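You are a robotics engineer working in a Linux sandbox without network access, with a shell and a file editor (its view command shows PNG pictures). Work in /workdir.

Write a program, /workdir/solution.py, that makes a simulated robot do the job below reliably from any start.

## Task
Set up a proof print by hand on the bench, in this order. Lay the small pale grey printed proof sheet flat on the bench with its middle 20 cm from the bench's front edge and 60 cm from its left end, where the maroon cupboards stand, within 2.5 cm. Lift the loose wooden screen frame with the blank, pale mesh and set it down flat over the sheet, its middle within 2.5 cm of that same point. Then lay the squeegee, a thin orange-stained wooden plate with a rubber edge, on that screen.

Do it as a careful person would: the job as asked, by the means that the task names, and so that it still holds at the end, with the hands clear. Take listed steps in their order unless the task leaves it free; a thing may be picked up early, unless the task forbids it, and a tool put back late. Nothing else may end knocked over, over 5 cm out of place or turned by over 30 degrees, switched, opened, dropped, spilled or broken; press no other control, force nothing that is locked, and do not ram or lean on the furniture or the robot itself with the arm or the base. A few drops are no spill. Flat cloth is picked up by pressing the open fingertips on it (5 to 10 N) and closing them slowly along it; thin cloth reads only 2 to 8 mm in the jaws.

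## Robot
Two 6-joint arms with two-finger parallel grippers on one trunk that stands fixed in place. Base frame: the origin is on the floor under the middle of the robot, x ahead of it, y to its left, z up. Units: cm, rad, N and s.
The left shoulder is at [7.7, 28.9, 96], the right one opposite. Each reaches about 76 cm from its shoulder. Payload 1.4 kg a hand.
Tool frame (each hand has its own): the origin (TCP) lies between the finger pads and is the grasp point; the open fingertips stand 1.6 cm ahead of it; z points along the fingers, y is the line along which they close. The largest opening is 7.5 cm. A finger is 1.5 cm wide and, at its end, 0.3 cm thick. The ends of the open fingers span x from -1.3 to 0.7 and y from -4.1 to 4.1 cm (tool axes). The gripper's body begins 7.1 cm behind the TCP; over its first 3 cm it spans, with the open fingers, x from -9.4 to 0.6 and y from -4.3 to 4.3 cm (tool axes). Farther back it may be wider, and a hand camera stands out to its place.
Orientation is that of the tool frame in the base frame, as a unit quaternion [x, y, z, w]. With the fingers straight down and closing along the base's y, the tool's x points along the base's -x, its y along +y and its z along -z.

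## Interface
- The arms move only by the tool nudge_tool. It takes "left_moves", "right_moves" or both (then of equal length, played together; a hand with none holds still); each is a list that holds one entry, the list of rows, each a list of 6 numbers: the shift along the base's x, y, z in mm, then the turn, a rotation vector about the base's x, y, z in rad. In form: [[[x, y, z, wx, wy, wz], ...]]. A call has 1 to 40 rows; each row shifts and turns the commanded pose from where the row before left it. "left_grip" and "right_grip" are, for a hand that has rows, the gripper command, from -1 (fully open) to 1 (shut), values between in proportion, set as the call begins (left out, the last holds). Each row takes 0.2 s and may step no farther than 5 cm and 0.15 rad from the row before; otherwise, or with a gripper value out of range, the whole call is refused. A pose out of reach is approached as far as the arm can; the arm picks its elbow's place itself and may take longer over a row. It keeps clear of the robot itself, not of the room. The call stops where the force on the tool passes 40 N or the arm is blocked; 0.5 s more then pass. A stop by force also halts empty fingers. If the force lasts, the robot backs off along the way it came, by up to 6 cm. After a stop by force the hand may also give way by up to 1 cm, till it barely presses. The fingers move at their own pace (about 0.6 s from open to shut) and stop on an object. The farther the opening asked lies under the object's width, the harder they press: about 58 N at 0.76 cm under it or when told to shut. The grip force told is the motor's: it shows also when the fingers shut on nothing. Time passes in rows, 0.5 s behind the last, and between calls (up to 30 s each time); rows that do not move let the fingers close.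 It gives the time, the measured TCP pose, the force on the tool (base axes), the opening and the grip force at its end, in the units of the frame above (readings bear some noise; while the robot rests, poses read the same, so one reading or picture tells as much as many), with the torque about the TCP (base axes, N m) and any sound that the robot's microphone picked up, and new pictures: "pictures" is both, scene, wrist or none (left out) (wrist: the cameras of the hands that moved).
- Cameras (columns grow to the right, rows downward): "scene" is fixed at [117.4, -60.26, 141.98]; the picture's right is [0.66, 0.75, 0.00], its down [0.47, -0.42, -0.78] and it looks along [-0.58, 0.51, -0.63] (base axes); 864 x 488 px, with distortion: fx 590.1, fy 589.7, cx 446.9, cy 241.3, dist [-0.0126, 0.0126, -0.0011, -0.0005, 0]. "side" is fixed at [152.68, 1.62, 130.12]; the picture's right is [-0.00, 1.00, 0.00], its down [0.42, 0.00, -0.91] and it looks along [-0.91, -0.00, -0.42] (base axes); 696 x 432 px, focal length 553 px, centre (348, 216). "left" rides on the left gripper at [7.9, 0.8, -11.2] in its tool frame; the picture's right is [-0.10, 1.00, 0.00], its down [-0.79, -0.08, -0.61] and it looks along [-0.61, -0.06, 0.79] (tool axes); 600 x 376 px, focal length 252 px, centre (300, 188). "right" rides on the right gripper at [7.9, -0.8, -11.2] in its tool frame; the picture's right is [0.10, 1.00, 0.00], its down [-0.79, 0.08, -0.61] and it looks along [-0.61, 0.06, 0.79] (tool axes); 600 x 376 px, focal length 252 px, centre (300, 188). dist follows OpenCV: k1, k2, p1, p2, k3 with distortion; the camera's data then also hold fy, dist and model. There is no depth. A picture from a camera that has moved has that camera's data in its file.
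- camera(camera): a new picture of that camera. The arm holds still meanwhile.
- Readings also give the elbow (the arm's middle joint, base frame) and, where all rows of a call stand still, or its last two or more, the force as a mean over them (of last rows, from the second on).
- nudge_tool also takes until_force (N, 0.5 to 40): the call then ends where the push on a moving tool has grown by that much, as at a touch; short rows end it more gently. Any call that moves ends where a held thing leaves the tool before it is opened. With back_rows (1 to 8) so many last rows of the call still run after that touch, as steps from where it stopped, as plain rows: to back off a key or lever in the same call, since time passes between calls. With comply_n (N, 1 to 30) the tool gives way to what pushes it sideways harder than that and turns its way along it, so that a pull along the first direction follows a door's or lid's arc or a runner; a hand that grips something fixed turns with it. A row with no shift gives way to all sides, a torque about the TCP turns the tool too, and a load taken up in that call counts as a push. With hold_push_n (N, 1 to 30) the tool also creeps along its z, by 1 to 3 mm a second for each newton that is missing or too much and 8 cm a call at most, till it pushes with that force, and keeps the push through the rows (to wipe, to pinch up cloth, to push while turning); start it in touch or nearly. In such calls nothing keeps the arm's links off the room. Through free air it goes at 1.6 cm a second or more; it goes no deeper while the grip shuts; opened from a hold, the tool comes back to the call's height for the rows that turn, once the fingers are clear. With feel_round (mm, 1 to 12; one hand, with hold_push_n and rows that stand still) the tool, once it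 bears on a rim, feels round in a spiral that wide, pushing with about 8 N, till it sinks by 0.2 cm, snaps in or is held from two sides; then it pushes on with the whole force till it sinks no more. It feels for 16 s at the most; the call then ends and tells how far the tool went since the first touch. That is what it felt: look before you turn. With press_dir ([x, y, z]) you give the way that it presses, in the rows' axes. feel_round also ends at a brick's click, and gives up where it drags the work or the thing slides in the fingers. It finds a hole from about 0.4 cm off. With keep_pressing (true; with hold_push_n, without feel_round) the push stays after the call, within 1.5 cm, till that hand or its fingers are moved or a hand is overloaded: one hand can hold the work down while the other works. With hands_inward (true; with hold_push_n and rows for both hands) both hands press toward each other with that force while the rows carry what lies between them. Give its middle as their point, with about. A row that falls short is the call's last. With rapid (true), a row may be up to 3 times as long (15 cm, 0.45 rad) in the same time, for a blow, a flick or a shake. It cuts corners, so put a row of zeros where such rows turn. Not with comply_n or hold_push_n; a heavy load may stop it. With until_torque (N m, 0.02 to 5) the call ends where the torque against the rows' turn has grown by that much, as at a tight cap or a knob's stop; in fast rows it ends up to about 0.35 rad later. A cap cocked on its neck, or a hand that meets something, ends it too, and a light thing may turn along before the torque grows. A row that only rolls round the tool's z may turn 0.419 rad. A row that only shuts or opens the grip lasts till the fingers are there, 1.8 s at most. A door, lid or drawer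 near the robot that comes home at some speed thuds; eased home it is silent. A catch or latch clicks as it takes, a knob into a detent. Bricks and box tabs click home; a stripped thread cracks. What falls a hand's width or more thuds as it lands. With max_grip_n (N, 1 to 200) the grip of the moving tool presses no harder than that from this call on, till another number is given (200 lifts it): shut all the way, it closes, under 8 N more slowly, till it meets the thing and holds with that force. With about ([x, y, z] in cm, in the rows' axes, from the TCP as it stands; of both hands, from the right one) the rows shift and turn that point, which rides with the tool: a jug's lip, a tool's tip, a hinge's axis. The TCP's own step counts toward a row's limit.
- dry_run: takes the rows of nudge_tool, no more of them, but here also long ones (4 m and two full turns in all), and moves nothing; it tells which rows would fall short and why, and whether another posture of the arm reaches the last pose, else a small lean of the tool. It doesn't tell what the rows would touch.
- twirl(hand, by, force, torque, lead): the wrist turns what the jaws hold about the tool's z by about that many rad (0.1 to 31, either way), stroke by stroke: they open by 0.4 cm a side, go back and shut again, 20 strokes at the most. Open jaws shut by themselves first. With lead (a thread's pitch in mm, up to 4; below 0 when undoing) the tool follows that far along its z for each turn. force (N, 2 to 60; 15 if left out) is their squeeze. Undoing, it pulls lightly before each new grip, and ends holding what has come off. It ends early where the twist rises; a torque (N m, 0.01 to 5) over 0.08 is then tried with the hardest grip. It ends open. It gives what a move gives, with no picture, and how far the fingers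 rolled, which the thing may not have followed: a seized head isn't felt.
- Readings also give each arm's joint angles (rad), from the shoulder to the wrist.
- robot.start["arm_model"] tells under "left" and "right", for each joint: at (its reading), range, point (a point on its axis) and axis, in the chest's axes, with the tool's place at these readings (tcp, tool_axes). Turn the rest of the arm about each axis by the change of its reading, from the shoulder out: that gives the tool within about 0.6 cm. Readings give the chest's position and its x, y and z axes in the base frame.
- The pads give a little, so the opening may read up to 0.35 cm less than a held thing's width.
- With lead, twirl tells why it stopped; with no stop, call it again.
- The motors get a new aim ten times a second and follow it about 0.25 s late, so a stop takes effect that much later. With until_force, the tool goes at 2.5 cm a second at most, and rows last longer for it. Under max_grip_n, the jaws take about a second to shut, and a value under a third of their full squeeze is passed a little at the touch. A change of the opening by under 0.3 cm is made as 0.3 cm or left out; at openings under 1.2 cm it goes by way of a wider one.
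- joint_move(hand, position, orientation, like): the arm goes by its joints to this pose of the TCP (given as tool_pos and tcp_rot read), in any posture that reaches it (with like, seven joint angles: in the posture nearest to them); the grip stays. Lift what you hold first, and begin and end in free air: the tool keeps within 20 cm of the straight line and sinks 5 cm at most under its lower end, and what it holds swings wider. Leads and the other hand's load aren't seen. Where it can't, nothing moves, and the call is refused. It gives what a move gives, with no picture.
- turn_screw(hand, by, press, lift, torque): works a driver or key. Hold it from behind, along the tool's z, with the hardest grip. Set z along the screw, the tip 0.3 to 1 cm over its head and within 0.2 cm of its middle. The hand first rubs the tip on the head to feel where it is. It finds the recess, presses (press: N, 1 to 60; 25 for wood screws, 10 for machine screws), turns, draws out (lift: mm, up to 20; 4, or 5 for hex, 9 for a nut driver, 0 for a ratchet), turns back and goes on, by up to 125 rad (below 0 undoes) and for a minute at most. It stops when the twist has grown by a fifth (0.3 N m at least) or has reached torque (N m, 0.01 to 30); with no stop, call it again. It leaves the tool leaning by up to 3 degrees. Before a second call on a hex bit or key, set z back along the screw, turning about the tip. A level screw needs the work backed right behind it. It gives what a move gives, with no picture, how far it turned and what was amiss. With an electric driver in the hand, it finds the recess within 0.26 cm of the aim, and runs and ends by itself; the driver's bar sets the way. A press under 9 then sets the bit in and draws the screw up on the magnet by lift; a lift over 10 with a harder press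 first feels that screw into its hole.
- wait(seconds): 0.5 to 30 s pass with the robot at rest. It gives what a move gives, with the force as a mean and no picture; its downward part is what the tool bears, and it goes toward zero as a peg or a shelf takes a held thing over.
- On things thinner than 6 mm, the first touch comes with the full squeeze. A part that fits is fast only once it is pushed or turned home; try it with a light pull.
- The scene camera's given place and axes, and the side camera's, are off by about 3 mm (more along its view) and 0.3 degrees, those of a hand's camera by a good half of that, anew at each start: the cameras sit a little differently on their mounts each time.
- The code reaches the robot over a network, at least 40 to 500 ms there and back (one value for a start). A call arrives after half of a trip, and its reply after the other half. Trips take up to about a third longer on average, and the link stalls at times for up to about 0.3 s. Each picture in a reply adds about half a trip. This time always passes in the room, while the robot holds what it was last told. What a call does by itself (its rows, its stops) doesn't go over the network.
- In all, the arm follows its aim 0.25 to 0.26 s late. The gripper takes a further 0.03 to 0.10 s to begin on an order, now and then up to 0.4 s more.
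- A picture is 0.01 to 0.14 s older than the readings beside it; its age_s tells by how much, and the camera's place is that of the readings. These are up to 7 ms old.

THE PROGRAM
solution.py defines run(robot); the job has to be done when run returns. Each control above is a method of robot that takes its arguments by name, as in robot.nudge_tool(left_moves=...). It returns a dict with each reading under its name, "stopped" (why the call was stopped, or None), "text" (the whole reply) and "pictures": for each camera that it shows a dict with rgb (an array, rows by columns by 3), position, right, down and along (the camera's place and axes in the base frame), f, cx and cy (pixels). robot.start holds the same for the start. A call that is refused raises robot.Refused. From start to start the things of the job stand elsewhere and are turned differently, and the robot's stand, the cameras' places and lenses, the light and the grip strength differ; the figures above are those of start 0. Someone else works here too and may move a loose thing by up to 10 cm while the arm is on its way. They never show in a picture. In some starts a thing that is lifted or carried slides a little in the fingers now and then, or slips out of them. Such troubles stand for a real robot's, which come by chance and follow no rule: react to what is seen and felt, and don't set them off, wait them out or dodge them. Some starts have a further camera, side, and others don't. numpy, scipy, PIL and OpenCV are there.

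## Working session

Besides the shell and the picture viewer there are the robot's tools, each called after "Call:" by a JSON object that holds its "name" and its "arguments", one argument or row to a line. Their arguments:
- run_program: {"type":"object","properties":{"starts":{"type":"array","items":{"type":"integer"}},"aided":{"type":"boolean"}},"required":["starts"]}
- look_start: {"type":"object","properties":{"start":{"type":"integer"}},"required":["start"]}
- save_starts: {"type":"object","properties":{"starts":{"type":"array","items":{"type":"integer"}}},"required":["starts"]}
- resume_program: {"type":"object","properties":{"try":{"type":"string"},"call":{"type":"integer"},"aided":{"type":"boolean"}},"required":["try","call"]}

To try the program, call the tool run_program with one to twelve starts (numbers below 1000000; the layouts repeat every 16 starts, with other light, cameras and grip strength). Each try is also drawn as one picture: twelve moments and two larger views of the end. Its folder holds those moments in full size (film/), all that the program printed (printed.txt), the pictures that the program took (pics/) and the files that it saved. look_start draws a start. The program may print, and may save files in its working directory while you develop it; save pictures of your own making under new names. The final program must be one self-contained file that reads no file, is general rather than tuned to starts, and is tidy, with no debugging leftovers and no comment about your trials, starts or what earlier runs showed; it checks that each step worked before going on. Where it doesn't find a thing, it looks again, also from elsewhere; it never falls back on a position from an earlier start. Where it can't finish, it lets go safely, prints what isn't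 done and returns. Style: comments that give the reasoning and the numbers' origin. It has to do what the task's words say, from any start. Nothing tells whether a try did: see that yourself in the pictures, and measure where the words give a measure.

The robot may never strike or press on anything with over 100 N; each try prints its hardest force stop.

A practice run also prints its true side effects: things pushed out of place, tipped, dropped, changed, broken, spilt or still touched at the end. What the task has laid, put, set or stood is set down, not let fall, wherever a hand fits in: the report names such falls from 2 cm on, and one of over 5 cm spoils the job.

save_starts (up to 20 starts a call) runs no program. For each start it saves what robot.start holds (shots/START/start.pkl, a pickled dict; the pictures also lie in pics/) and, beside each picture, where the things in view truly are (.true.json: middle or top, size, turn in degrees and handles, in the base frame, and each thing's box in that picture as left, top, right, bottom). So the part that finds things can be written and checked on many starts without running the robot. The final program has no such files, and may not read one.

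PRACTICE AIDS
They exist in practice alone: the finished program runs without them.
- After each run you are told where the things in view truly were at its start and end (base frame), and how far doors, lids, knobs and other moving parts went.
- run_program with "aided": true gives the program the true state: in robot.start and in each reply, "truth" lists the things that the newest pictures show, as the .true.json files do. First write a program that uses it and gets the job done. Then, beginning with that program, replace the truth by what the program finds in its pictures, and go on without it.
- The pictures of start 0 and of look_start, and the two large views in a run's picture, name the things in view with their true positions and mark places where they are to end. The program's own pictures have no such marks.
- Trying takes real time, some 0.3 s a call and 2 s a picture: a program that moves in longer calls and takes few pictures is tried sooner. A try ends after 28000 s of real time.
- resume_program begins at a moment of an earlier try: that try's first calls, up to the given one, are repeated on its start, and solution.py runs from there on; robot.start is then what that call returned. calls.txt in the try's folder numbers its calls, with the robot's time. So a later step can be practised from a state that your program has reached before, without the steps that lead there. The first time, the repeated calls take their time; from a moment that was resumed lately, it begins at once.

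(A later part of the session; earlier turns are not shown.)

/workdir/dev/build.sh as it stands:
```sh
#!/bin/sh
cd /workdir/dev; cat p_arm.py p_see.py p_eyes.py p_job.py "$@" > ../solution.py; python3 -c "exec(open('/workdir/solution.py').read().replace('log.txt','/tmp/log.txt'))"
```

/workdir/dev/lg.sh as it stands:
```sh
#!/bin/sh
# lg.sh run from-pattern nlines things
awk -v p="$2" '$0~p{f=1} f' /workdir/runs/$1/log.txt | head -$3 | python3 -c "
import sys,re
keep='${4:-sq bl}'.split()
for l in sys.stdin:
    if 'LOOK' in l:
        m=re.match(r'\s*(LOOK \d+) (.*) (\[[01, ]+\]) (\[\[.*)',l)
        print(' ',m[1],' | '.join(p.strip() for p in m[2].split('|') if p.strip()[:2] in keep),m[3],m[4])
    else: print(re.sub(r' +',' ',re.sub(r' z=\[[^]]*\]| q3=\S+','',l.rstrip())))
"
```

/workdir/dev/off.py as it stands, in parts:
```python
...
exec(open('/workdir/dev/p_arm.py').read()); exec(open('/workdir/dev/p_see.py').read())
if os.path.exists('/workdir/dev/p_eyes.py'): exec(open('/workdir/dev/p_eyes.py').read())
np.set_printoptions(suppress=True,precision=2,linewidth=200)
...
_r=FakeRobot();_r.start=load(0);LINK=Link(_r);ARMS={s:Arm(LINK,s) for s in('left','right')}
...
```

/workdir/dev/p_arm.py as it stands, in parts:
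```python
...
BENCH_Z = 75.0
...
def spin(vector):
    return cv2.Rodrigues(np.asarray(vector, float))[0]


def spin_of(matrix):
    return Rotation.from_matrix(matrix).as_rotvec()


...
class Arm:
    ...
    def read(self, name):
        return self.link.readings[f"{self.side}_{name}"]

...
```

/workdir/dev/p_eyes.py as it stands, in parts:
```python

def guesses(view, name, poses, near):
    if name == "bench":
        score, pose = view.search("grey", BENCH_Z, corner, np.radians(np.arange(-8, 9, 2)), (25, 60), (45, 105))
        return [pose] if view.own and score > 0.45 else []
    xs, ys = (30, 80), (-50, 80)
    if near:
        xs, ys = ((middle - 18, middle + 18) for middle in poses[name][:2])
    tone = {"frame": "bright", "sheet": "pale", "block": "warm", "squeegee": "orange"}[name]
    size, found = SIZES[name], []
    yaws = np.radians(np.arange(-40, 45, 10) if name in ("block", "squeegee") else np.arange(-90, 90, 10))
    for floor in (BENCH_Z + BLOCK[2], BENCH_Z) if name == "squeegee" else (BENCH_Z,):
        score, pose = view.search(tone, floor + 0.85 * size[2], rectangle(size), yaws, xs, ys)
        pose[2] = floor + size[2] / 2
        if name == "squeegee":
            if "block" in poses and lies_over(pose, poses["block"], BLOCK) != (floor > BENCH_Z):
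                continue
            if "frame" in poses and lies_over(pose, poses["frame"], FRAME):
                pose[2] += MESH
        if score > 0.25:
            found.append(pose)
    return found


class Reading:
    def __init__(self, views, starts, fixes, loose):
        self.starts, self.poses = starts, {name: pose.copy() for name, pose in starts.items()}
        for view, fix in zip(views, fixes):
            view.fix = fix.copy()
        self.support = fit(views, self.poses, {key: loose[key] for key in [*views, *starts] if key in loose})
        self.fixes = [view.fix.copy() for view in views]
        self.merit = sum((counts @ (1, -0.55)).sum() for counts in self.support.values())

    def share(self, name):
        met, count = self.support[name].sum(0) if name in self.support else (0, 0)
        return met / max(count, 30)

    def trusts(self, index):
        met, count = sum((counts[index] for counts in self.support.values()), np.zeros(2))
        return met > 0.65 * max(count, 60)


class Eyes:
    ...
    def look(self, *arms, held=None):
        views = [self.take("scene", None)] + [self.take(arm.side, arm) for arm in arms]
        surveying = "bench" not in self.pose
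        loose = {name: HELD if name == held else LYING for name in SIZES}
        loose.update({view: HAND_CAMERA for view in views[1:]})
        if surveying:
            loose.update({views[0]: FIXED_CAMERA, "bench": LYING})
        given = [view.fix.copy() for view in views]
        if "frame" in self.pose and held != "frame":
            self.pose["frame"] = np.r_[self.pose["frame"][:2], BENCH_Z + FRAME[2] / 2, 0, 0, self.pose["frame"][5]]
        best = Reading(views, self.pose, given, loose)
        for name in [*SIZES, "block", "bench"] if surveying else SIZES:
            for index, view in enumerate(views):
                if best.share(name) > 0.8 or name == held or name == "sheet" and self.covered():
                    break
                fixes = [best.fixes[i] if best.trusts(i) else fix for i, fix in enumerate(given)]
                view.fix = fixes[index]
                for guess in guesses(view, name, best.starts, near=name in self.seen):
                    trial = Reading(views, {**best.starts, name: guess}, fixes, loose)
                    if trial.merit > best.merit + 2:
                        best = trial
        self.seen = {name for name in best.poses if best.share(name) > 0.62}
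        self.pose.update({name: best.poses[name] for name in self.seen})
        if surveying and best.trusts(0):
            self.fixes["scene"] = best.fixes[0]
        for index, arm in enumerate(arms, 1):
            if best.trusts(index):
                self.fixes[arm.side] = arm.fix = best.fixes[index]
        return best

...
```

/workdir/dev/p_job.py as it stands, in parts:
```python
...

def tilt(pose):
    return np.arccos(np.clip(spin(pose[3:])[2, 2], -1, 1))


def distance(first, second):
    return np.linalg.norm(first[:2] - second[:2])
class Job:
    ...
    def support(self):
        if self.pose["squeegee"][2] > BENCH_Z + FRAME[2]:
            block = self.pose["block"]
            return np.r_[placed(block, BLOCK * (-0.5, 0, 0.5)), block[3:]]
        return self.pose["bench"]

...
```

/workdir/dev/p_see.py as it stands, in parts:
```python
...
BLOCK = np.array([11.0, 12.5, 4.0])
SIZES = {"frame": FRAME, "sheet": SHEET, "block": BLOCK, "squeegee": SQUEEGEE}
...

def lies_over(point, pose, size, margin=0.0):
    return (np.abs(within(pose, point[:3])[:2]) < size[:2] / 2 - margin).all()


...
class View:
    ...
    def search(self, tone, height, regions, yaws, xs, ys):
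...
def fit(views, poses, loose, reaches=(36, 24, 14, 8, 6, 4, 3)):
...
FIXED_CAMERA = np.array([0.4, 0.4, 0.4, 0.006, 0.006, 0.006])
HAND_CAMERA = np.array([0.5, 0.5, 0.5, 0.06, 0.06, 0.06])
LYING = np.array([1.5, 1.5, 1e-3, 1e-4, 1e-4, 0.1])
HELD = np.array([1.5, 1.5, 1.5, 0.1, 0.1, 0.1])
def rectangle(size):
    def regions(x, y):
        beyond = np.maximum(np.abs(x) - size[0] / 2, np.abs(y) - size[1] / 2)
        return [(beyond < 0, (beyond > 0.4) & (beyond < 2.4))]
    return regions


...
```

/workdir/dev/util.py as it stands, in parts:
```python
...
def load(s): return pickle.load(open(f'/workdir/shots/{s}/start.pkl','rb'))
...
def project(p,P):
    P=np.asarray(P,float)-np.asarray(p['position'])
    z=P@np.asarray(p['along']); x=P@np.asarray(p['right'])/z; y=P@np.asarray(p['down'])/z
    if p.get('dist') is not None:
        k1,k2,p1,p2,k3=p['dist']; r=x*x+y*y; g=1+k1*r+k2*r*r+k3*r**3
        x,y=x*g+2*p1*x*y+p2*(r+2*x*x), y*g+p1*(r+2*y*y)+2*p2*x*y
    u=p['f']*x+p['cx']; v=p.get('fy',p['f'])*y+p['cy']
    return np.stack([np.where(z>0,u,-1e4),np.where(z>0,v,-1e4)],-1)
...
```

```bash
cd /workdir/runs; ../dev/lg.sh 012_start3 'STEP draw' 44 | sed -e 's/ e\[[^]]*\]//g' | tail -n +7; echo; ../dev/lg.sh 012_start5 'STEP set_fr' 62 "fr" | grep -v 'w=7' | sed -e 's/F=.*w=/w=/'
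```

```text
 114.5 l d=[-1.8 -0. 3. ] a=0.0 -> p=[60.6 39.94 85.89] aim-p=[ 0. -0.2 1.6] F=[6.7, 1.5, -0.7] w=3.98
 115.3 l d=[0. 0. 1.1] a=0.0 -> p=[60.14 39.83 86.49] aim-p=[ 0.5 -0.1 2.1] F=[-0.6, -1.1, -2.0] w=3.98
  LOOK 23 bl+0.82 [58.1 40.9 77. ]0 | sq+0.99 [59.1 39.4 79.8]4 [1, 1] [[0.2, -0.7, -0.8, -2.1, 3.5, 4.3]]
STEP draw_squeegee_out 6.5
 117.1 l d=[-6.8 -0.2 3.7] a=7.1 -> p=[53.71 39.42 90.97] aim-p=[ 0.1 -0.1 1.3] F=[7.0, 1.6, -0.4] w=3.98
  LOOK 24 bl+0.84 [58.2 40.8 77. ]0 | sq+1.00 [59.1 39.5 79.8]4 [1, 1] [[0.2, -0.7, -0.8, -2.8, 3.4, 4.2]]
 119.2 l d=[11.6 0. -6.8] a=0.6 -> p=[65.32 39.55 85.26] aim-p=[ 0.2 -0.2 0.2] F=[-12.0, -1.5, -0.5] w=3.98
 120.0 l d=[ 0. -0.1 -1.1] a=1.7 -> p=[65.28 39.48 83.94] aim-p=[ 0.2 -0.2 0.4] F=[-9.7, -1.5, -0.5] w=3.98
  LOOK 25 bl+0.80 [58.1 41.  77. ]-1 | sq+0.97 [59.1 39.5 79.8]4 [1, 1] [[0.2, -0.4, -0.8, -2.7, 3.4, 4.2]]
 122.2 l d=[ 0.1 -0.4 -2.8] a=0.3 -> p=[65.62 39.48 81.72] aim-p=[-0.2 -0.1 -0.6] F=[1.2, 0.2, 1.5] w=3.98
 122.9 l d=[-0.2 -0.1 -0.6] a=0.3 -> p=[65.42 39.41 81.08] aim-p=[-0.2 -0.2 -0.5] F=[0.0, 0.7, 3.1] w=3.98
 126.1 l d=[-6.5 0.1 0.1] a=0.2 -> p=[59.71 39.03 80.5 ] aim-p=[-1. 0.2 0.2] F=[8.0, 0.4, -0.5] w=3.98
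 127.3 l d=[-0.8 0.4 0.7] a=0.8 -> p=[58.56 39.52 80.88] aim-p=[-0.7 0.2 0.5] F=[3.1, 0.4, -1.1] w=3.98
 128.1 l d=[ 0.3 -0.1 0.3] a=0.5 -> p=[58.47 39.47 80.93] aim-p=[-0.3 0.2 0.7] F=[-0.4, 0.3, -1.0] w=3.98
 129.3 l d=[ 1. -0.2 -0.2] a=0.5 -> p=[59.22 39.46 81.53] aim-p=[-0.1 0. -0.1] F=[-9.3, -1.8, 0.5] w=3.98
 130.7 l d=[0. 0. 4.] a=0.0 -> p=[58.91 39.38 83.9 ] aim-p=[0.3 0.1 1.5] F=[-0.1, 0.1, -2.1] w=3.98
 132.3 l d=[-10. 0.1 7.3] a=2.6 -> p=[49.26 39.59 92.03] aim-p=[-0.1 0. 0.7] F=[6.5, 1.1, 0.2] w=3.98
  LOOK 26 bl+0.93 [54.1 40.6 77. ]-1 | sq+0.98 [53.6 39.5 79.9]0 [1, 1] [[0.3, -0.7, -0.8, -2.9, 3.3, 4.1]]
STEP draw_squeegee_out 5.0
 133.7 l d=[-1.5 0.2 -1.8] a=10.6 -> p=[47.77 39.41 90.63] aim-p=[-0. 0.2 0.2] F=[-3.1, -1.0, 0.1] w=3.98
  LOOK 27 bl+0.93 [54.2 40.6 77. ]-1 | sq+0.98 [53.6 39.5 79.9]0 [1, 1] [[0.3, -0.7, -0.5, -2.2, 3.5, 4.5]]
 135.8 l d=[12.1 -0. -6.7] a=1.0 -> p=[59.83 39.69 84.51] aim-p=[ 0. -0.1 -0.1] F=[-12.0, -1.5, -0.1] w=3.98
  LOOK 28 bl+0.91 [54.1 40.5 77. ]-1 | sq+0.96 [53.6 39.5 79.9]0 [1, 1] [[0.3, -0.5, -0.6, -1.9, 3.3, 4.4]]
 137.7 l d=[ 0.1 -0.5 -3.2] a=0.7 -> p=[60.07 39.48 81.54] aim-p=[-0.2 -0.1 -0.3] F=[0.5, 0.3, 2.4] w=3.98
 138.5 l d=[-0.2 -0.1 -0.3] a=0.2 -> p=[59.81 39.37 80.85] aim-p=[-0.2 -0. -0. ] F=[1.7, -0.5, 3.5] w=3.98
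 139.3 l d=[0. 0. 0.3] a=0.5 -> p=[59.77 39.35 80.74] aim-p=[-0.2 0. 0.5] F=[8.9, 2.2, -0.5] w=3.98
 142.1 l d=[-4.5 0.1 0.5] a=0.5 -> p=[55.78 39.27 81.11] aim-p=[-0.7 0.2 0.5] F=[9.9, 1.1, -0.5] w=3.98
 143.1 l d=[-0.5 0.2 0.1] a=1.0 -> p=[55.39 39.41 81.15] aim-p=[-0.8 0.3 0.6] F=[5.8, 0.5, 0.4] w=3.98
 144.5 l d=[ 1.5 -0.3 -0.1] a=0.4 -> p=[56.21 39.34 81.55] aim-p=[-0.1 0.1 0.1] F=[1.2, 0.7, -0.3] w=3.98
 145.9 l d=[0. 0. 4.] a=0.0 -> p=[55.93 39.25 84.12] aim-p=[0.2 0.2 1.5] F=[-0.4, 0.0, -1.8] w=3.98
 147.7 l d=[-10.7 0.3 7.1] a=1.3 -> p=[45.84 39.73 91.94] aim-p=[-0.4 -0. 0.8] F=[5.4, -0.1, 0.3] w=3.98
  LOOK 29 bl+0.89 [54.2 40.5 77. ]-1 | sq+0.99 [50.6 39.6 79.9]-1 [1, 1] [[0.4, -0.8, -0.6, -2.1, 3.3, 4.4]]
STEP carry_squeegee 1.9
 151.0 l d=[-3.4 0.2 -3.4] a=65.1 -> p=[42.25 39.47 88.64] aim-p=[-0.1 0.2 0.7] F=[3.6, 2.1, -0.7] w=4.48
 153.0 l d=[ 0.3 0.2 -7.1] a=36.3 -> p=[42.48 39.65 81.86] aim-p=[-0.1 0.2 0.4] F=[0.4, 0.2, 4.8] w=4.48
 154.0 l d=[ 0.1 0. -0.3] a=4.3 -> p=[42.48 39.61 81.41] aim-p=[0. 0.2 0.5] F=[-0.2, -1.3, 3.8] w=4.48
  LOOK 30 bl+0.94 [54.2 40.5 77. ]-1 | sq+0.94 [50.5 39.6 79.9]-1 [1, 1] [[1.3, -0.6, -0.3, -6.7, 2.7, 2.6]]
 155.3 l d=[ 0.5 -0.1 -0.7] a=5.4 -> p=[43.9 39.79 81.09] aim-p=[-0. 0.1 0.4] F=[-1.1, -0.1, 0.7] w=4.48

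STEP set_frame
  LOOK 4 fr+0.99 [ 55.9 -25.6  76.6]0 e[0.3 0.6 0. ] [1, 1] [[-0.0, 0.7, -0.2, 3.4, 1.1, -2.0]]
 37.8 r d=[0. 0. 0.] a=0.0 -> p=[ 55.82 -37.1 77.34] aim-p=[ 0. -0. 0.] w=2.99
 39.3 r d=[0. 0. 4.] a=0.0 -> p=[ 54.44 -37.23 78.55] aim-p=[1.4 0.1 2.8] w=2.99
 40.7 r d=[1.4 0.1 2.8] a=3.7 -> p=[ 55.19 -37.45 80.72] aim-p=[2. 0.5 3.4] w=2.99
 41.6 r d=[0.6 0.4 0.6] a=2.8 -> p=[ 56.03 -37.37 81.59] aim-p=[1.8 0.7 3.2] w=2.99
  LOOK 5 fr+0.85 [ 56.2 -26.2  80.3][-1. -1. -1.] e[0.4 0.6 0. ]t2 [1, 0] [[-0.0, 0.7, -0.2, 3.4, 1.1, -2.0]]
 43.2 r d=[-0.1 0.5 -1. ] a=1.8 -> p=[ 55.85 -36.97 81.28] aim-p=[1.8 0.9 2.5] w=2.99
 44.0 r d=[ 0. 0.1 -0.7] a=1.2 -> p=[ 55.74 -36.8 80.96] aim-p=[2. 0.8 2.2] w=2.99
 44.9 r d=[ 0.2 -0. -0.3] a=0.4 -> p=[ 55.95 -36.88 80.59] aim-p=[1.9 0.9 2.2] w=2.99
  LOOK 6 fr+0.88 [ 56.1 -25.8  79.8]-1 e[0.4 0.6 0. ] [1, 0] [[-0.0, 0.7, -0.2, 3.4, 1.1, -2.0]]
 47.2 r d=[ 2.1 7.8 -0.2] a=0.5 -> p=[ 57.95 -29.04 80.21] aim-p=[2. 0.9 2.4] w=2.99
  LOOK 7 fr+0.94 [ 58.  -18.2  79.3][-0.  1.  0.] e[0.5 0.6 0.1]t1 [1, 1] [[-0.1, 0.4, -0.2, 2.6, 1.8, -2.1]]
 49.4 r d=[2.3 7.9 0.3] a=0.8 -> p=[ 61.7 -21.94 82.81] aim-p=[0. 0. 0.] w=0.0 stopped in row 6 (right hand): the held thing left the tool; the commanded pose is now the measured one
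 51.0 r d=[0. 0. 0.] a=0.0 -> p=[ 61.72 -22.01 82.85] aim-p=[-0. 0.1 -0. ] w=2.49
 52.8 r d=[-1.9 -0.1 2.9] a=0.0 -> p=[ 60.08 -22.21 85.29] aim-p=[-0.3 0.1 0.5] w=2.49
 53.7 r d=[0. 0. 1.7] a=0.0 -> p=[ 59.54 -22.23 86.29] aim-p=[0.3 0.2 1.2] w=2.49
  LOOK 8 fr+0.98 [ 58.8 -15.4  76.6]1 e[0.3 0.5 0. ] [1, 1] [[-0.0, 0.4, -0.4, 2.5, 1.9, -1.7]]
STEP set_frame
  LOOK 9 fr+0.98 [ 58.8 -15.4  76.6]1 e[0.3 0.5 0. ] [1, 1] [[-0.1, 0.7, -0.3, 2.8, 1.7, -1.6]]
 63.9 r d=[0. 0. 0.] a=0.0 -> p=[ 59.14 -26.69 77.71] aim-p=[ 0. -0.2 0. ] w=2.99
 65.4 r d=[ 0. -0. 4.] a=0.0 -> p=[ 57.91 -27.09 78.55] aim-p=[1.2 0.2 3.2] w=2.99
 66.8 r d=[1.2 0.4 3.2] a=3.4 -> p=[ 57.95 -27.55 80.51] aim-p=[2.4 1.1 4.4] w=2.99
 67.9 r d=[1.2 0.9 1.2] a=4.0 -> p=[ 58.81 -27.05 81.2 ] aim-p=[2.8 1.4 4.9] w=2.99
  LOOK 10 fr+0.92 [ 58.7 -16.2  79.6][-1. -1.  0.] e[0.5 0.6 0.1]t2 [1, 1] [[-0.1, 0.5, -0.3, 2.4, 1.9, -2.0]]
 70.0 r d=[ 1.6 5.9 -0.3] a=1.6 -> p=[ 60.87 -21.53 82.39] aim-p=[2.3 1.5 3.4] w=2.99
 71.1 r d=[-0.5 0.1 -1.5] a=2.3 -> p=[ 60.51 -21.53 81.13] aim-p=[2.1 1.6 3.2] w=2.99
  LOOK 11 fr+0.98 [ 60.5 -10.7  79.4][-1. -0. -0.] e[0.4 0.5 0. ]t1 [1, 1] [[-0.0, 0.1, -0.4, 2.4, 2.4, -2.0]]
 72.6 r d=[-0.1 0.4 -1.8] a=0.9 -> p=[ 60.71 -21.53 79.68] aim-p=[2. 1.7 2.8] w=2.99
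 73.5 r d=[-0.2 0.1 -0.4] a=0.6 -> p=[ 60.49 -21.36 79.11] aim-p=[2. 1.6 3. ] w=2.99
  LOOK 12 fr+0.97 [ 60.3 -10.2  77.7]0 e[0.4 0.5 0.1] [1, 1] [[-0.1, 0.1, -0.3, 2.2, 2.2, -2.1]]
 75.2 r d=[ 0. -0.1 -1.1] a=0.2 -> p=[ 60.58 -21.4 78.52] aim-p=[1.9 1.6 2.6] w=2.99
 77.6 r d=[-1.9 -1.6 -3.3] a=6.3 -> p=[ 60.31 -21.55 77.96] aim-p=[ 0.3 0.2 -0.1] w=2.99
  LOOK 13 fr+0.96 [ 60.2 -10.1  76.7]0 e[0.4 0.6 0.1] [1, 1] [[-0.1, 0.3, -0.2, 2.5, 2.0, -2.0]]
 79.8 r d=[0. 0. 0.] a=0.0 -> p=[ 60.29 -21.35 77.72] aim-p=[0.3 0.2 0.3] w=6.99
 81.6 r d=[0. 0. 5.] a=0.0 -> p=[ 59.94 -21.4 81.07] aim-p=[0.6 0.2 1.9] w=6.99
 82.6 r d=[0.4 0. 1.7] a=1.2 -> p=[ 60.39 -21.35 82.73] aim-p=[0.5 0.2 1.9] w=6.99
 83.8 r d=[-3.1 0. 6. ] a=0.1 -> p=[ 57.72 -21.46 89.21] aim-p=[0.1 0.3 1.4] w=6.99
  LOOK 14 fr+0.98 [ 60.2 -10.1  76.6]0 e[0.4 0.6 0. ] [1, 1] [[0.0, 0.3, -0.4, 2.5, 1.8, -1.9]]
STEP set_frame
  LOOK 15 fr+0.81 [ 60.2 -10.2  76.6]0 e[0.4 0.5 0. ] [1, 0] [[-0.0, 1.6, -1.5, 3.3, 6.1, -2.3]]
 98.1 l d=[0. 0. 0.] a=0.0 -> p=[56.28 1.15 77.47] aim-p=[-0.1 0.1 -0. ] w=2.99
 99.6 l d=[0. 0. 4.] a=0.0 -> p=[55.74 1.66 78.58] aim-p=[ 0.5 -0.4 2.9] w=2.99
 100.8 l d=[ 0.5 -0.5 2.9] a=2.2 -> p=[56.17 1.61 81.57] aim-p=[ 0.6 -0.8 2.8] w=2.09
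 101.5 l d=[0. 0. 0.] a=0.0 -> p=[56.03 1.67 81.3 ] aim-p=[0. 0. 0.] w=0.0 push stopped in row 1 (left hand): the held thing left the tool; the commanded pose is now the measured one
 103.2 l d=[0. 0. 0.] a=0.0 -> p=[56.03 1.68 81.3 ] aim-p=[ 0. -0. 0.] w=2.49
```

```bash
cd /workdir/dev; python3 - <<'EOF'
import pickle,glob,cv2,numpy as np
from util import project
ims=[]
for s in (3,5,7,8,10,13,15):
    fs=sorted(glob.glob(f'/workdir/runs/012_start{s}/see_*.pkl'))
    last=None
    for f in fs:
        d=pickle.load(open(f,'rb')); t=d['truth'].get('squeegee')
        if t and t.get('tilt') and (last is None or np.linalg.norm(np.array(t['centre'])-last)>0.5):
            last=np.array(t['centre']); print(s,f[-7:-4],{k:v for k,v in t.items() if k not in('name','box')}, list(d['pics']))
            row=[]
            for c in ('scene','left'):
                p=d['pics'][c]; u,v=project(p,last).astype(int); r=70 if c=='scene' else 150
                im=cv2.copyMakeBorder(p['rgb'],300,300,300,300,0)[v+300-r:v+300+r,u+300-r:u+300+r]
                row.append(cv2.resize(im,(220,220),interpolation=cv2.INTER_CUBIC) if im.size else np.zeros((220,220,3),np.uint8))
            im=np.hstack(row).copy(); cv2.putText(im,f'{s}/{f[-7:-4]}',(4,16),0,0.55,(255,255,0),1); ims.append(im)
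while len(ims)%3: ims.append(ims[0]*0)
cv2.imwrite('/workdir/pics/drops.png',np.vstack([np.hstack(ims[i:i+3]) for i in range(0,len(ims),3)])[...,::-1])
EOF
```

```text
3 031 {'centre': [56.4, 23.1, 77.8], 'size': [9.2, 8.9, 1.7], 'yaw': -88.0, 'tilt': 23, 'foot_top_z': [75.2, 80.4]} ['scene', 'left']
5 029 {'centre': [54.5, 28.1, 79.6], 'size': [9.2, 8.9, 1.7], 'yaw': -87.0, 'tilt': 7, 'foot_top_z': [78.2, 81.1]} ['scene', 'left']
7 020 {'centre': [50.4, 31.6, 79.5], 'size': [9.2, 8.9, 1.7], 'yaw': -89.0, 'tilt': 6, 'foot_top_z': [78.2, 80.9]} ['scene', 'left']
7 033 {'centre': [44.0, 35.8, 78.6], 'size': [9.2, 8.9, 1.7], 'yaw': -46.0, 'tilt': 26, 'foot_top_z': [75.0, 82.1]} ['scene', 'left']
7 037 {'centre': [41.5, 36.6, 77.7], 'size': [9.2, 8.9, 1.7], 'yaw': -42.0, 'tilt': 17, 'foot_top_z': [75.0, 80.3]} ['scene', 'left']
8 026 {'centre': [55.3, 32.6, 79.6], 'size': [9.2, 8.9, 1.7], 'yaw': -89.0, 'tilt': 7, 'foot_top_z': [78.2, 81.0]} ['scene', 'left']
8 029 {'centre': [57.0, 23.9, 77.9], 'size': [9.2, 8.9, 1.7], 'yaw': -90.0, 'tilt': 24, 'foot_top_z': [75.2, 80.6]} ['scene', 'left']
8 031 {'centre': [59.7, 22.8, 77.7], 'size': [9.2, 8.9, 1.7], 'yaw': -90.0, 'tilt': 21, 'foot_top_z': [75.2, 80.1]} ['scene', 'left']
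10 018 {'centre': [48.7, 32.9, 78.5], 'size': [9.2, 8.9, 1.7], 'yaw': -90.0, 'tilt': 39, 'foot_top_z': [75.0, 82.1]} ['scene', 'left']
13 016 {'centre': [48.3, 38.1, 78.6], 'size': [9.2, 8.9, 1.7], 'yaw': -90.0, 'tilt': 41, 'foot_top_z': [75.0, 82.3]} ['scene', 'left']
15 024 {'centre': [53.9, 25.5, 79.5], 'size': [9.2, 8.9, 1.7], 'yaw': -94.0, 'tilt': 5, 'foot_top_z': [78.2, 80.8]} ['scene', 'left']
15 037 {'centre': [48.9, 29.0, 78.5], 'size': [9.2, 8.9, 1.7], 'yaw': -56.0, 'tilt': 28, 'foot_top_z': [75.0, 82.0]} ['scene', 'left']
```

View /workdir/pics/drops.png

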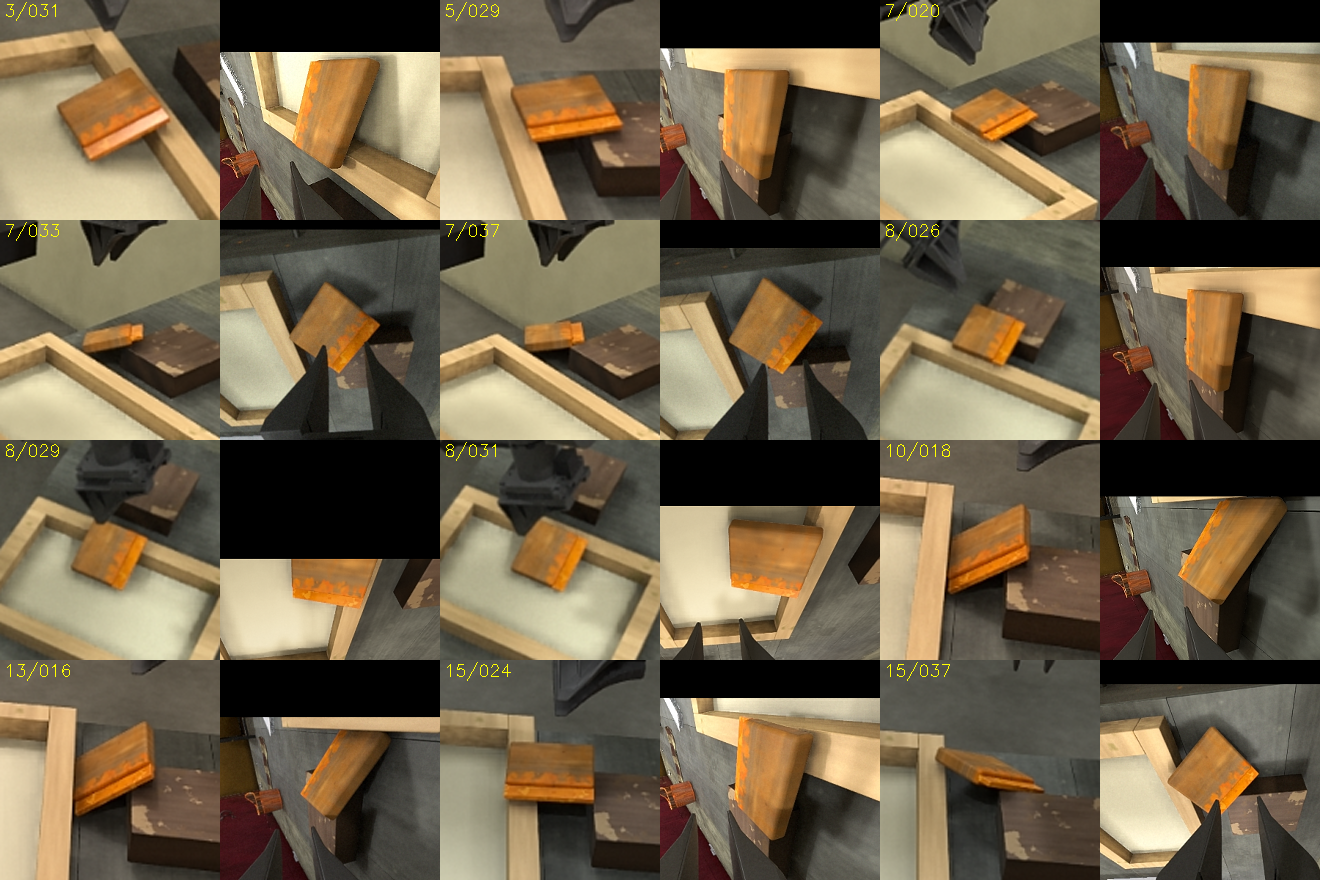

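```bash
cd /workdir/dev && cp p_eyes.py p_eyes_v1.py && python3 - <<'EOF'
s=open('p_eyes.py').read()
old=s[:s.index("class Reading")]
new='''
def guesses(view, name, poses, near):
    if name == "bench":
        score, pose = view.search("grey", BENCH_Z, corner, np.radians(np.arange(-8, 9, 2)), (25, 60), (45, 105))
        if view.own and score > 0.45:
            yield pose
        return
    xs, ys = ((middle - 18, middle + 18) for middle in poses[name][:2]) if near else ((30, 80), (-50, 80))
    tone = {"frame": "bright", "sheet": "pale", "block": "warm", "squeegee": "orange"}[name]
    size = SIZES[name]
    yaws = np.radians(np.arange(-40, 45, 10) if name in ("block", "squeegee") else np.arange(-90, 90, 10))
    stances = [(0, 0, 0)]
    if name == "squeegee":
        stances = [(BLOCK[2], 0, 0), (0, 0, 0), (2.3, 0.5, 0), (2.3, -0.5, 0), (2.3, 0, -0.5), (2.3, 0, 0.5)]
    for raised, *lean in stances:
        score, pose = view.search(tone, BENCH_Z + raised + 0.85 * size[2], rectangle(size), yaws, xs, ys)
        if score > 0.25:
            yield np.r_[pose[:2], BENCH_Z + raised + size[2] / 2, spin_of(spin([*lean, 0]) @ spin(pose[3:]))]


'''
s=s.replace(old,new)
s=s.replace('''        loose = {name: HELD if name == held else LYING for name in SIZES}''','''        loose = {name: HELD if name in (held, "squeegee") else LYING for name in SIZES}''')
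s=s.replace('''                    if trial.merit > best.merit + 2:
                        best = trial
''','''                    if trial.merit > best.merit + 2:
                        best = trial
                    if best.share(name) > 0.8:
                        break
''')
open('p_eyes.py','w').write(s)
EOF
cat > t10.py <<'EOF'
from off import *
import multiprocessing as mp
cv2.setNumThreads(1)
def one(f):
    d=pickle.load(open(f,'rb'));LINK.readings=d['readings']
    class R:
        start=_r.start
        def camera(s,camera): return {'pictures':{camera:d['pics'][camera]}}
    LINK.robot=R();e=Eyes(LINK,list(ARMS.values()));p,e.fixes=pickle.loads(d['before']);e.pose.update(p);e.seen=set(p)
    t0=time.process_time();b=e.look(*[ARMS[c] for c in d['pics'] if c!='scene'],**d['options']);dt=time.process_time()-t0
    t=d['truth'].get('squeegee');q=b.poses.get('squeegee')
    if t is None or q is None: return f,None
    ref=np.zeros(3);ref[:2]=(e.pose['frame'][:3]-d['truth']['frame']['centre'])[:2] if 'frame' in d['truth'] and 'frame' in e.pose else 0
    return f,dict(err=q[:3]-t['centre']-ref,tilt=np.degrees(np.arccos(spin(q[3:])[2,2])),true=t.get('tilt',0),share=b.share('squeegee'),dt=dt,sup=b.support['squeegee'].astype(int).tolist())
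if __name__=='__main__':
    fs=[f for a in sys.argv[2:] for f in sorted(glob.glob(f'/workdir/runs/{a}/see_*.pkl'))]
    def tl(f):
        t=pickle.load(open(f,'rb'))['truth'].get('squeegee'); return bool(t and t.get('tilt'))
    if sys.argv[1]=='tilt':
        fs=[f for f in fs if tl(f) and not('start5/' in f and int(f[-7:-4])>33)]
    else: fs=[f for f in fs if not tl(f)][::int(sys.argv[1])]
    res=[r for r in mp.Pool(2).map(one,fs) if r[1]]
    for f,r in res:
        if np.linalg.norm(r['err'])>0.55 or abs(r['tilt']-r['true'])>5 or r['share']<0.7: print(f[14:],r['err'].round(1),round(r['tilt']),r['true'],round(r['share'],2),round(r['dt'],1),r['sup'])
    E=np.array([np.r_[r['err'],r['tilt']-r['true'],r['share'],r['dt']] for f,r in res]);print(len(res),'mean',E.mean(0),'sd',E.std(0),'max',np.abs(E).max(0))
EOF
OMP_NUM_THREADS=1 OPENBLAS_NUM_THREADS=1 timeout 560 python3 t10.py tilt '012_*'
```

```text
multiprocessing.pool.RemoteTraceback: 
"""
Traceback (most recent call last):
  File "/workdir/dev/t10.py", line 6, in one
    class R:
  File "/workdir/dev/t10.py", line 7, in R
    start=_r.start
          ^^
NameError: name '_r' is not defined
"""

The above exception was the direct cause of the following exception:

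Traceback (most recent call last):
  File "/workdir/dev/t10.py", line 22, in <module>
    res=[r for r in mp.Pool(2).map(one,fs) if r[1]]
                    ~~~~~~~~~~~~~~^^^^^^^^
NameError: name '_r' is not defined
```

```bash
cd /workdir/dev && sed -i '/start=_r.start/d' t10.py && OMP_NUM_THREADS=1 OPENBLAS_NUM_THREADS=1 timeout 560 python3 t10.py tilt '012_*'
```

```text
012_start15/see_036.pkl [ 0.7  0.2 -3.5] 7 5 0.82 0.1 [[29, 38], [12, 12]]
012_start5/see_029.pkl [ 1.1 -0.2  0.8] 6 7 0.84 0.4 [[60, 70], [58, 70]]
70 mean [ 0.08 -0.03 -0.04 -0.38  0.94  0.32] sd [0.17 0.09 0.43 0.9  0.04 0.25] max [1.15 0.24 3.5  3.08 1.   1.39]
```

```bash
cd /workdir/dev && python3 - <<'EOF'
s=open('p_eyes.py').read()
s=s.replace('''                if best.share(name) > 0.8 or name''','''                if best.settles(name) or name''').replace("if best.share(name) > 0.8:","if best.settles(name):")
s=s.replace('''    def trusts(self''','''    def settles(self, name):
        return self.share(name) > (0.88 if name == "squeegee" else 0.8)

    def trusts(self''')
open('p_eyes.py','w').write(s)
EOF
export OMP_NUM_THREADS=1 OPENBLAS_NUM_THREADS=1;  timeout 560 python3 t10.py tilt '012_*'; timeout 560 python3 t10.py 1 '012_*' '010_*'
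```

```text
012_start5/see_029.pkl [ 1.3 -0.2  0.9] 5 7 0.86 1.5 [[63, 70], [58, 70]]
70 mean [ 0.07 -0.03  0.02 -0.44  0.95  0.41] sd [0.16 0.09 0.12 0.91 0.03 0.44] max [1.27 0.24 0.85 3.08 1.   2.8 ]
012_start10/see_004.pkl [-0.6 -0.1 -0.4] 1 0 1.0 0.1 [[49, 49], [0, 0]]
012_start10/see_005.pkl [-0.7 -0.3 -0.3] 0 0 1.0 0.1 [[39, 39], [0, 0]]
012_start10/see_006.pkl [-0.8 -0.2 -0.3] 1 0 1.0 0.1 [[39, 39], [0, 0]]
012_start10/see_007.pkl [-0.6 -0.1 -0.4] 1 0 1.0 0.1 [[41, 41], [0, 0]]
012_start10/see_008.pkl [-0.6 -0.  -0.4] 1 0 1.0 0.1 [[41, 41], [0, 0]]
012_start10/see_010.pkl [-0.7  0.1 -0.5] 1 0 1.0 0.1 [[54, 54], [0, 0]]
012_start10/see_011.pkl [-0.6  0.1 -0.4] 1 0 1.0 0.1 [[43, 43], [0, 0]]
012_start10/see_012.pkl [-0.4  0.  -0.4] 1 0 1.0 0.1 [[44, 44], [0, 0]]
012_start10/see_013.pkl [-0.6 -0.  -0.4] 1 0 1.0 0.1 [[51, 51], [0, 0]]
012_start15/see_004.pkl [-0.5  0.1 -0.4] 1 0 0.98 0.1 [[57, 58], [0, 0]]
012_start15/see_005.pkl [-0.7 -0.  -0.5] 1 0 0.97 0.1 [[57, 59], [0, 0]]
012_start15/see_006.pkl [-0.7  0.  -0.5] 1 0 0.97 0.1 [[57, 59], [0, 0]]
012_start15/see_007.pkl [-0.7  0.1 -0.5] 1 0 0.95 0.1 [[56, 59], [0, 0]]
012_start15/see_008.pkl [-0.6  0.2 -0.5] 1 0 0.97 0.1 [[57, 59], [0, 0]]
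012_start15/see_009.pkl [-0.6  0.1 -0.5] 1 0 0.97 0.1 [[57, 59], [0, 0]]
012_start15/see_010.pkl [-0.6  0.1 -0.5] 1 0 0.97 0.1 [[57, 59], [0, 0]]
012_start15/see_011.pkl [-0.6  0.1 -0.5] 1 0 1.0 0.1 [[59, 59], [0, 0]]
012_start15/see_012.pkl [-0.4  0.  -0.4] 0 0 1.0 0.1 [[44, 44], [0, 0]]
012_start15/see_014.pkl [-0.5  0.1 -0.4] 0 0 1.0 0.1 [[39, 39], [0, 0]]
012_start3/see_008.pkl [-0.5  0.3 -0.4] 1 0 1.0 0.1 [[56, 56], [0, 0]]
012_start3/see_009.pkl [-0.5  0.3 -0.3] 1 0 1.0 0.1 [[57, 57], [0, 0]]
012_start3/see_010.pkl [-0.5  0.3 -0.3] 1 0 1.0 0.1 [[57, 57], [0, 0]]
012_start3/see_011.pkl [-0.5  0.3 -0.3] 1 0 1.0 0.1 [[57, 57], [0, 0]]
012_start3/see_012.pkl [-0.4  0.3 -0.3] 1 0 1.0 0.1 [[57, 57], [0, 0]]
012_start3/see_013.pkl [-0.4  0.3 -0.4] 2 0 1.0 0.1 [[38, 38], [0, 0]]
012_start3/see_014.pkl [-0.5  0.3 -0.4] 2 0 1.0 0.1 [[38, 38], [0, 0]]
012_start3/see_015.pkl [-0.5  0.3 -0.4] 2 0 1.0 0.3 [[38, 38], [0, 0]]
012_start3/see_016.pkl [-0.4  0.3 -0.4] 2 0 1.0 0.1 [[38, 38], [0, 0]]
012_start5/see_007.pkl [-0.5  0.1 -0.3] 1 0 1.0 0.1 [[47, 47], [0, 0]]
012_start5/see_008.pkl [-0.4  0.3 -0.3] 1 0 1.0 0.2 [[57, 57], [0, 0]]
012_start5/see_010.pkl [-0.5  0.1 -0.3] 1 0 1.0 0.1 [[57, 57], [0, 0]]
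012_start5/see_013.pkl [-0.4  0.2 -0.3] 1 0 1.0 0.1 [[57, 57], [0, 0]]
012_start5/see_015.pkl [-0.4  0.2 -0.3] 1 0 1.0 0.3 [[56, 56], [0, 0]]
012_start5/see_016.pkl [-0.4  0.2 -0.3] 0 0 1.0 0.3 [[56, 56], [0, 0]]
012_start5/see_017.pkl [-0.4  0.2 -0.4] 0 0 1.0 0.1 [[56, 56], [0, 0]]
012_start5/see_018.pkl [-0.6  0.3 -0.4] 0 0 0.98 0.3 [[56, 57], [0, 0]]
012_start5/see_019.pkl [-0.6  0.2 -0.3] 1 0 1.0 0.3 [[56, 56], [0, 0]]
012_start5/see_020.pkl [-0.8  0.2 -0.3] 0 0 1.0 0.1 [[57, 57], [0, 0]]
012_start5/see_022.pkl [-0.5  0.2 -0.1] 2 0 0.92 0.1 [[66, 70], [25, 29]]
012_start8/see_004.pkl [-0.2  0.5 -0.3] 2 0 0.95 0.1 [[55, 58], [0, 0]]
012_start8/see_005.pkl [-0.2  0.6 -0.4] 2 0 0.95 0.1 [[55, 58], [0, 0]]
012_start8/see_006.pkl [-0.3  0.6 -0.4] 2 0 0.95 0.1 [[55, 58], [0, 0]]
012_start8/see_007.pkl [-0.2  0.6 -0.4] 2 0 0.95 0.1 [[55, 58], [0, 0]]
012_start8/see_008.pkl [-0.3  0.8 -0.4] 2 0 0.95 0.1 [[55, 58], [0, 0]]
012_start8/see_009.pkl [-0.3  0.7 -0.4] 3 0 0.95 0.1 [[55, 58], [0, 0]]
012_start8/see_010.pkl [-0.3  0.7 -0.4] 2 0 0.95 0.1 [[55, 58], [0, 0]]
012_start8/see_011.pkl [-0.3  0.7 -0.4] 3 0 0.97 0.1 [[56, 58], [0, 0]]
012_start8/see_012.pkl [-0.2  0.8 -0.4] 3 0 0.96 0.1 [[55, 57], [0, 0]]
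012_start8/see_013.pkl [-0.3  1.  -0.5] 4 0 0.95 0.1 [[55, 58], [0, 0]]
012_start8/see_014.pkl [-0.3  0.9 -0.4] 3 0 0.92 0.1 [[46, 50], [0, 0]]
012_start8/see_015.pkl [-0.3  0.8 -0.6] 2 0 0.95 0.1 [[53, 56], [0, 0]]
012_start8/see_016.pkl [-0.2  0.9 -0.5] 3 0 0.95 0.1 [[54, 57], [0, 0]]
012_start8/see_020.pkl [ 3.4  0.8 -1.2] 25 0 0.76 1.2 [[21, 24], [13, 21]]
010_start12/see_006.pkl [-0.6  0.2  0.2] 2 0 1.0 0.1 [[70, 70], [0, 0]]
010_start12/see_007.pkl [-0.8  0.6  0.3] 2 0 1.0 0.1 [[70, 70], [0, 0]]
010_start12/see_011.pkl [-0.6  0.4  0.2] 3 0 0.91 0.1 [[70, 70], [20, 29]]
010_start21/see_008.pkl [-0.5  0.4 -0.3] 1 0 1.0 0.1 [[62, 62], [0, 0]]
010_start21/see_009.pkl [-0.4  0.5 -0.2] 1 0 1.0 0.1 [[63, 63], [0, 0]]
010_start21/see_010.pkl [-0.5  0.5 -0.2] 1 0 1.0 0.1 [[61, 61], [0, 0]]
010_start21/see_011.pkl [-0.4  0.4 -0.2] 1 0 1.0 0.1 [[64, 64], [0, 0]]
010_start21/see_012.pkl [-0.3  0.4 -0.3] 1 0 1.0 0.1 [[60, 60], [0, 0]]
010_start22/see_005.pkl [-0.3  0.1 -0.5] 1 0 1.0 0.1 [[59, 59], [0, 0]]
010_start22/see_006.pkl [-0.4  0.1 -0.5] 0 0 0.98 0.1 [[58, 59], [0, 0]]
226 mean [-0.17  0.08 -0.1   1.05  0.97  0.2 ] sd [0.34 0.24 0.22 1.76 0.03 0.32] max [ 3.42  0.97  1.16 25.33  1.    2.81]
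```

```bash
cd /workdir/dev && python3 - <<'EOF'
s=open('p_eyes.py').read()
old=s[s.index("    stances = "):s.index("    def share")]
new='''    for raised, *lean in STANCES if name == "squeegee" else [(0, 0, 0)]:
        score, pose = view.search(tone, BENCH_Z + raised + 0.85 * size[2], rectangle(size), yaws, xs, ys)
        if name == "squeegee" and not any(lean) and "block" in poses:
            if lies_over(pose, poses["block"], BLOCK) != (raised > 0):
                continue
        if score > 0.25:
            yield np.r_[pose[:2], BENCH_Z + raised + size[2] / 2, spin_of(spin([*lean, 0]) @ spin(pose[3:]))]


class Reading:
    def __init__(self, views, starts, fixes, known, held):
        self.starts, self.poses = starts, {name: pose.copy() for name, pose in starts.items()}
        for view, fix in zip(views, fixes):
            view.fix = fix.copy()
        loose = {view: HAND_CAMERA if view.own else FIXED_CAMERA for view in views}
        loose.update({name: FREE if name == held or tilt(pose) > 0.02 else LYING for name, pose in starts.items()})
        self.support = fit(views, self.poses, {key: spread for key, spread in loose.items() if key not in known})
        self.fixes = [view.fix.copy() for view in views]
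        self.merit = sum((counts @ (1, -0.55)).sum() for counts in self.support.values())
        self.merit -= 6 * sum(tilt(pose) > 0.02 for pose in starts.values())

'''
s=s.replace(old,new)
s=s.replace("\ndef guesses(","\nSTANCES = [(BLOCK[2], 0, 0), (0, 0, 0), (3.6, 0.1, 0), (2.3, 0.5, 0), (2.3, -0.5, 0), (2.3, 0, -0.5), (2.3, 0, 0.5)]\n\n\ndef guesses(",1)
old=s[s.index("        loose = {name: HELD"):s.index("        given = ")]
s=s.replace(old,'''        known = [] if surveying else [views[0], "bench"]
''')
s=s.replace("Reading(views, self.pose, given, loose)","Reading(views, self.pose, given, known, held)").replace("fixes, loose)\n                    if trial","fixes, known, held)\n                    if trial")
open('p_eyes.py','w').write(s)
s=open('p_see.py').read()
s=s.replace("HELD = ","FREE = ")
s=s.replace('''def lies_over(''','''def tilt(pose):
    return np.arccos(np.clip(spin(pose[3:])[2, 2], -1, 1))


def lies_over(''',1)
open('p_see.py','w').write(s)
s=open('p_job.py').read()
s=s.replace('''def tilt(pose):
    return np.arccos(np.clip(spin(pose[3:])[2, 2], -1, 1))


''','')
open('p_job.py','w').write(s)
EOF
export OMP_NUM_THREADS=1 OPENBLAS_NUM_THREADS=1;  timeout 560 python3 t10.py tilt '012_*'; timeout 560 python3 t10.py 1 '012_*' '010_*'
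```

```text
012_start7/see_040.pkl [ 0.4 -0.1 -0.1] 12 17 0.84 2.9 [[58, 60], [43, 59], [39, 48]]
012_start8/see_032.pkl [-0.3  0.6 -1.6] 0 21 0.9 0.1 [[48, 48], [19, 23], [26, 32]]
70 mean [ 0.06 -0.02 -0.02 -0.71  0.95  0.62] sd [0.1  0.11 0.21 2.67 0.04 0.48] max [ 0.39  0.6   1.6  21.    1.    2.94]
012_start5/see_022.pkl [-0.5  0.2 -0.1] 2 0 0.92 0.4 [[65, 70], [26, 29]]
010_start12/see_007.pkl [-0.6  0.5  0.1] 0 0 1.0 0.1 [[70, 70], [0, 0]]
226 mean [-0.02 -0.01  0.05  0.04  0.97  0.21] sd [0.14 0.13 0.03 0.23 0.03 0.3 ] max [0.6  0.47 0.32 1.88 1.   1.73]
```

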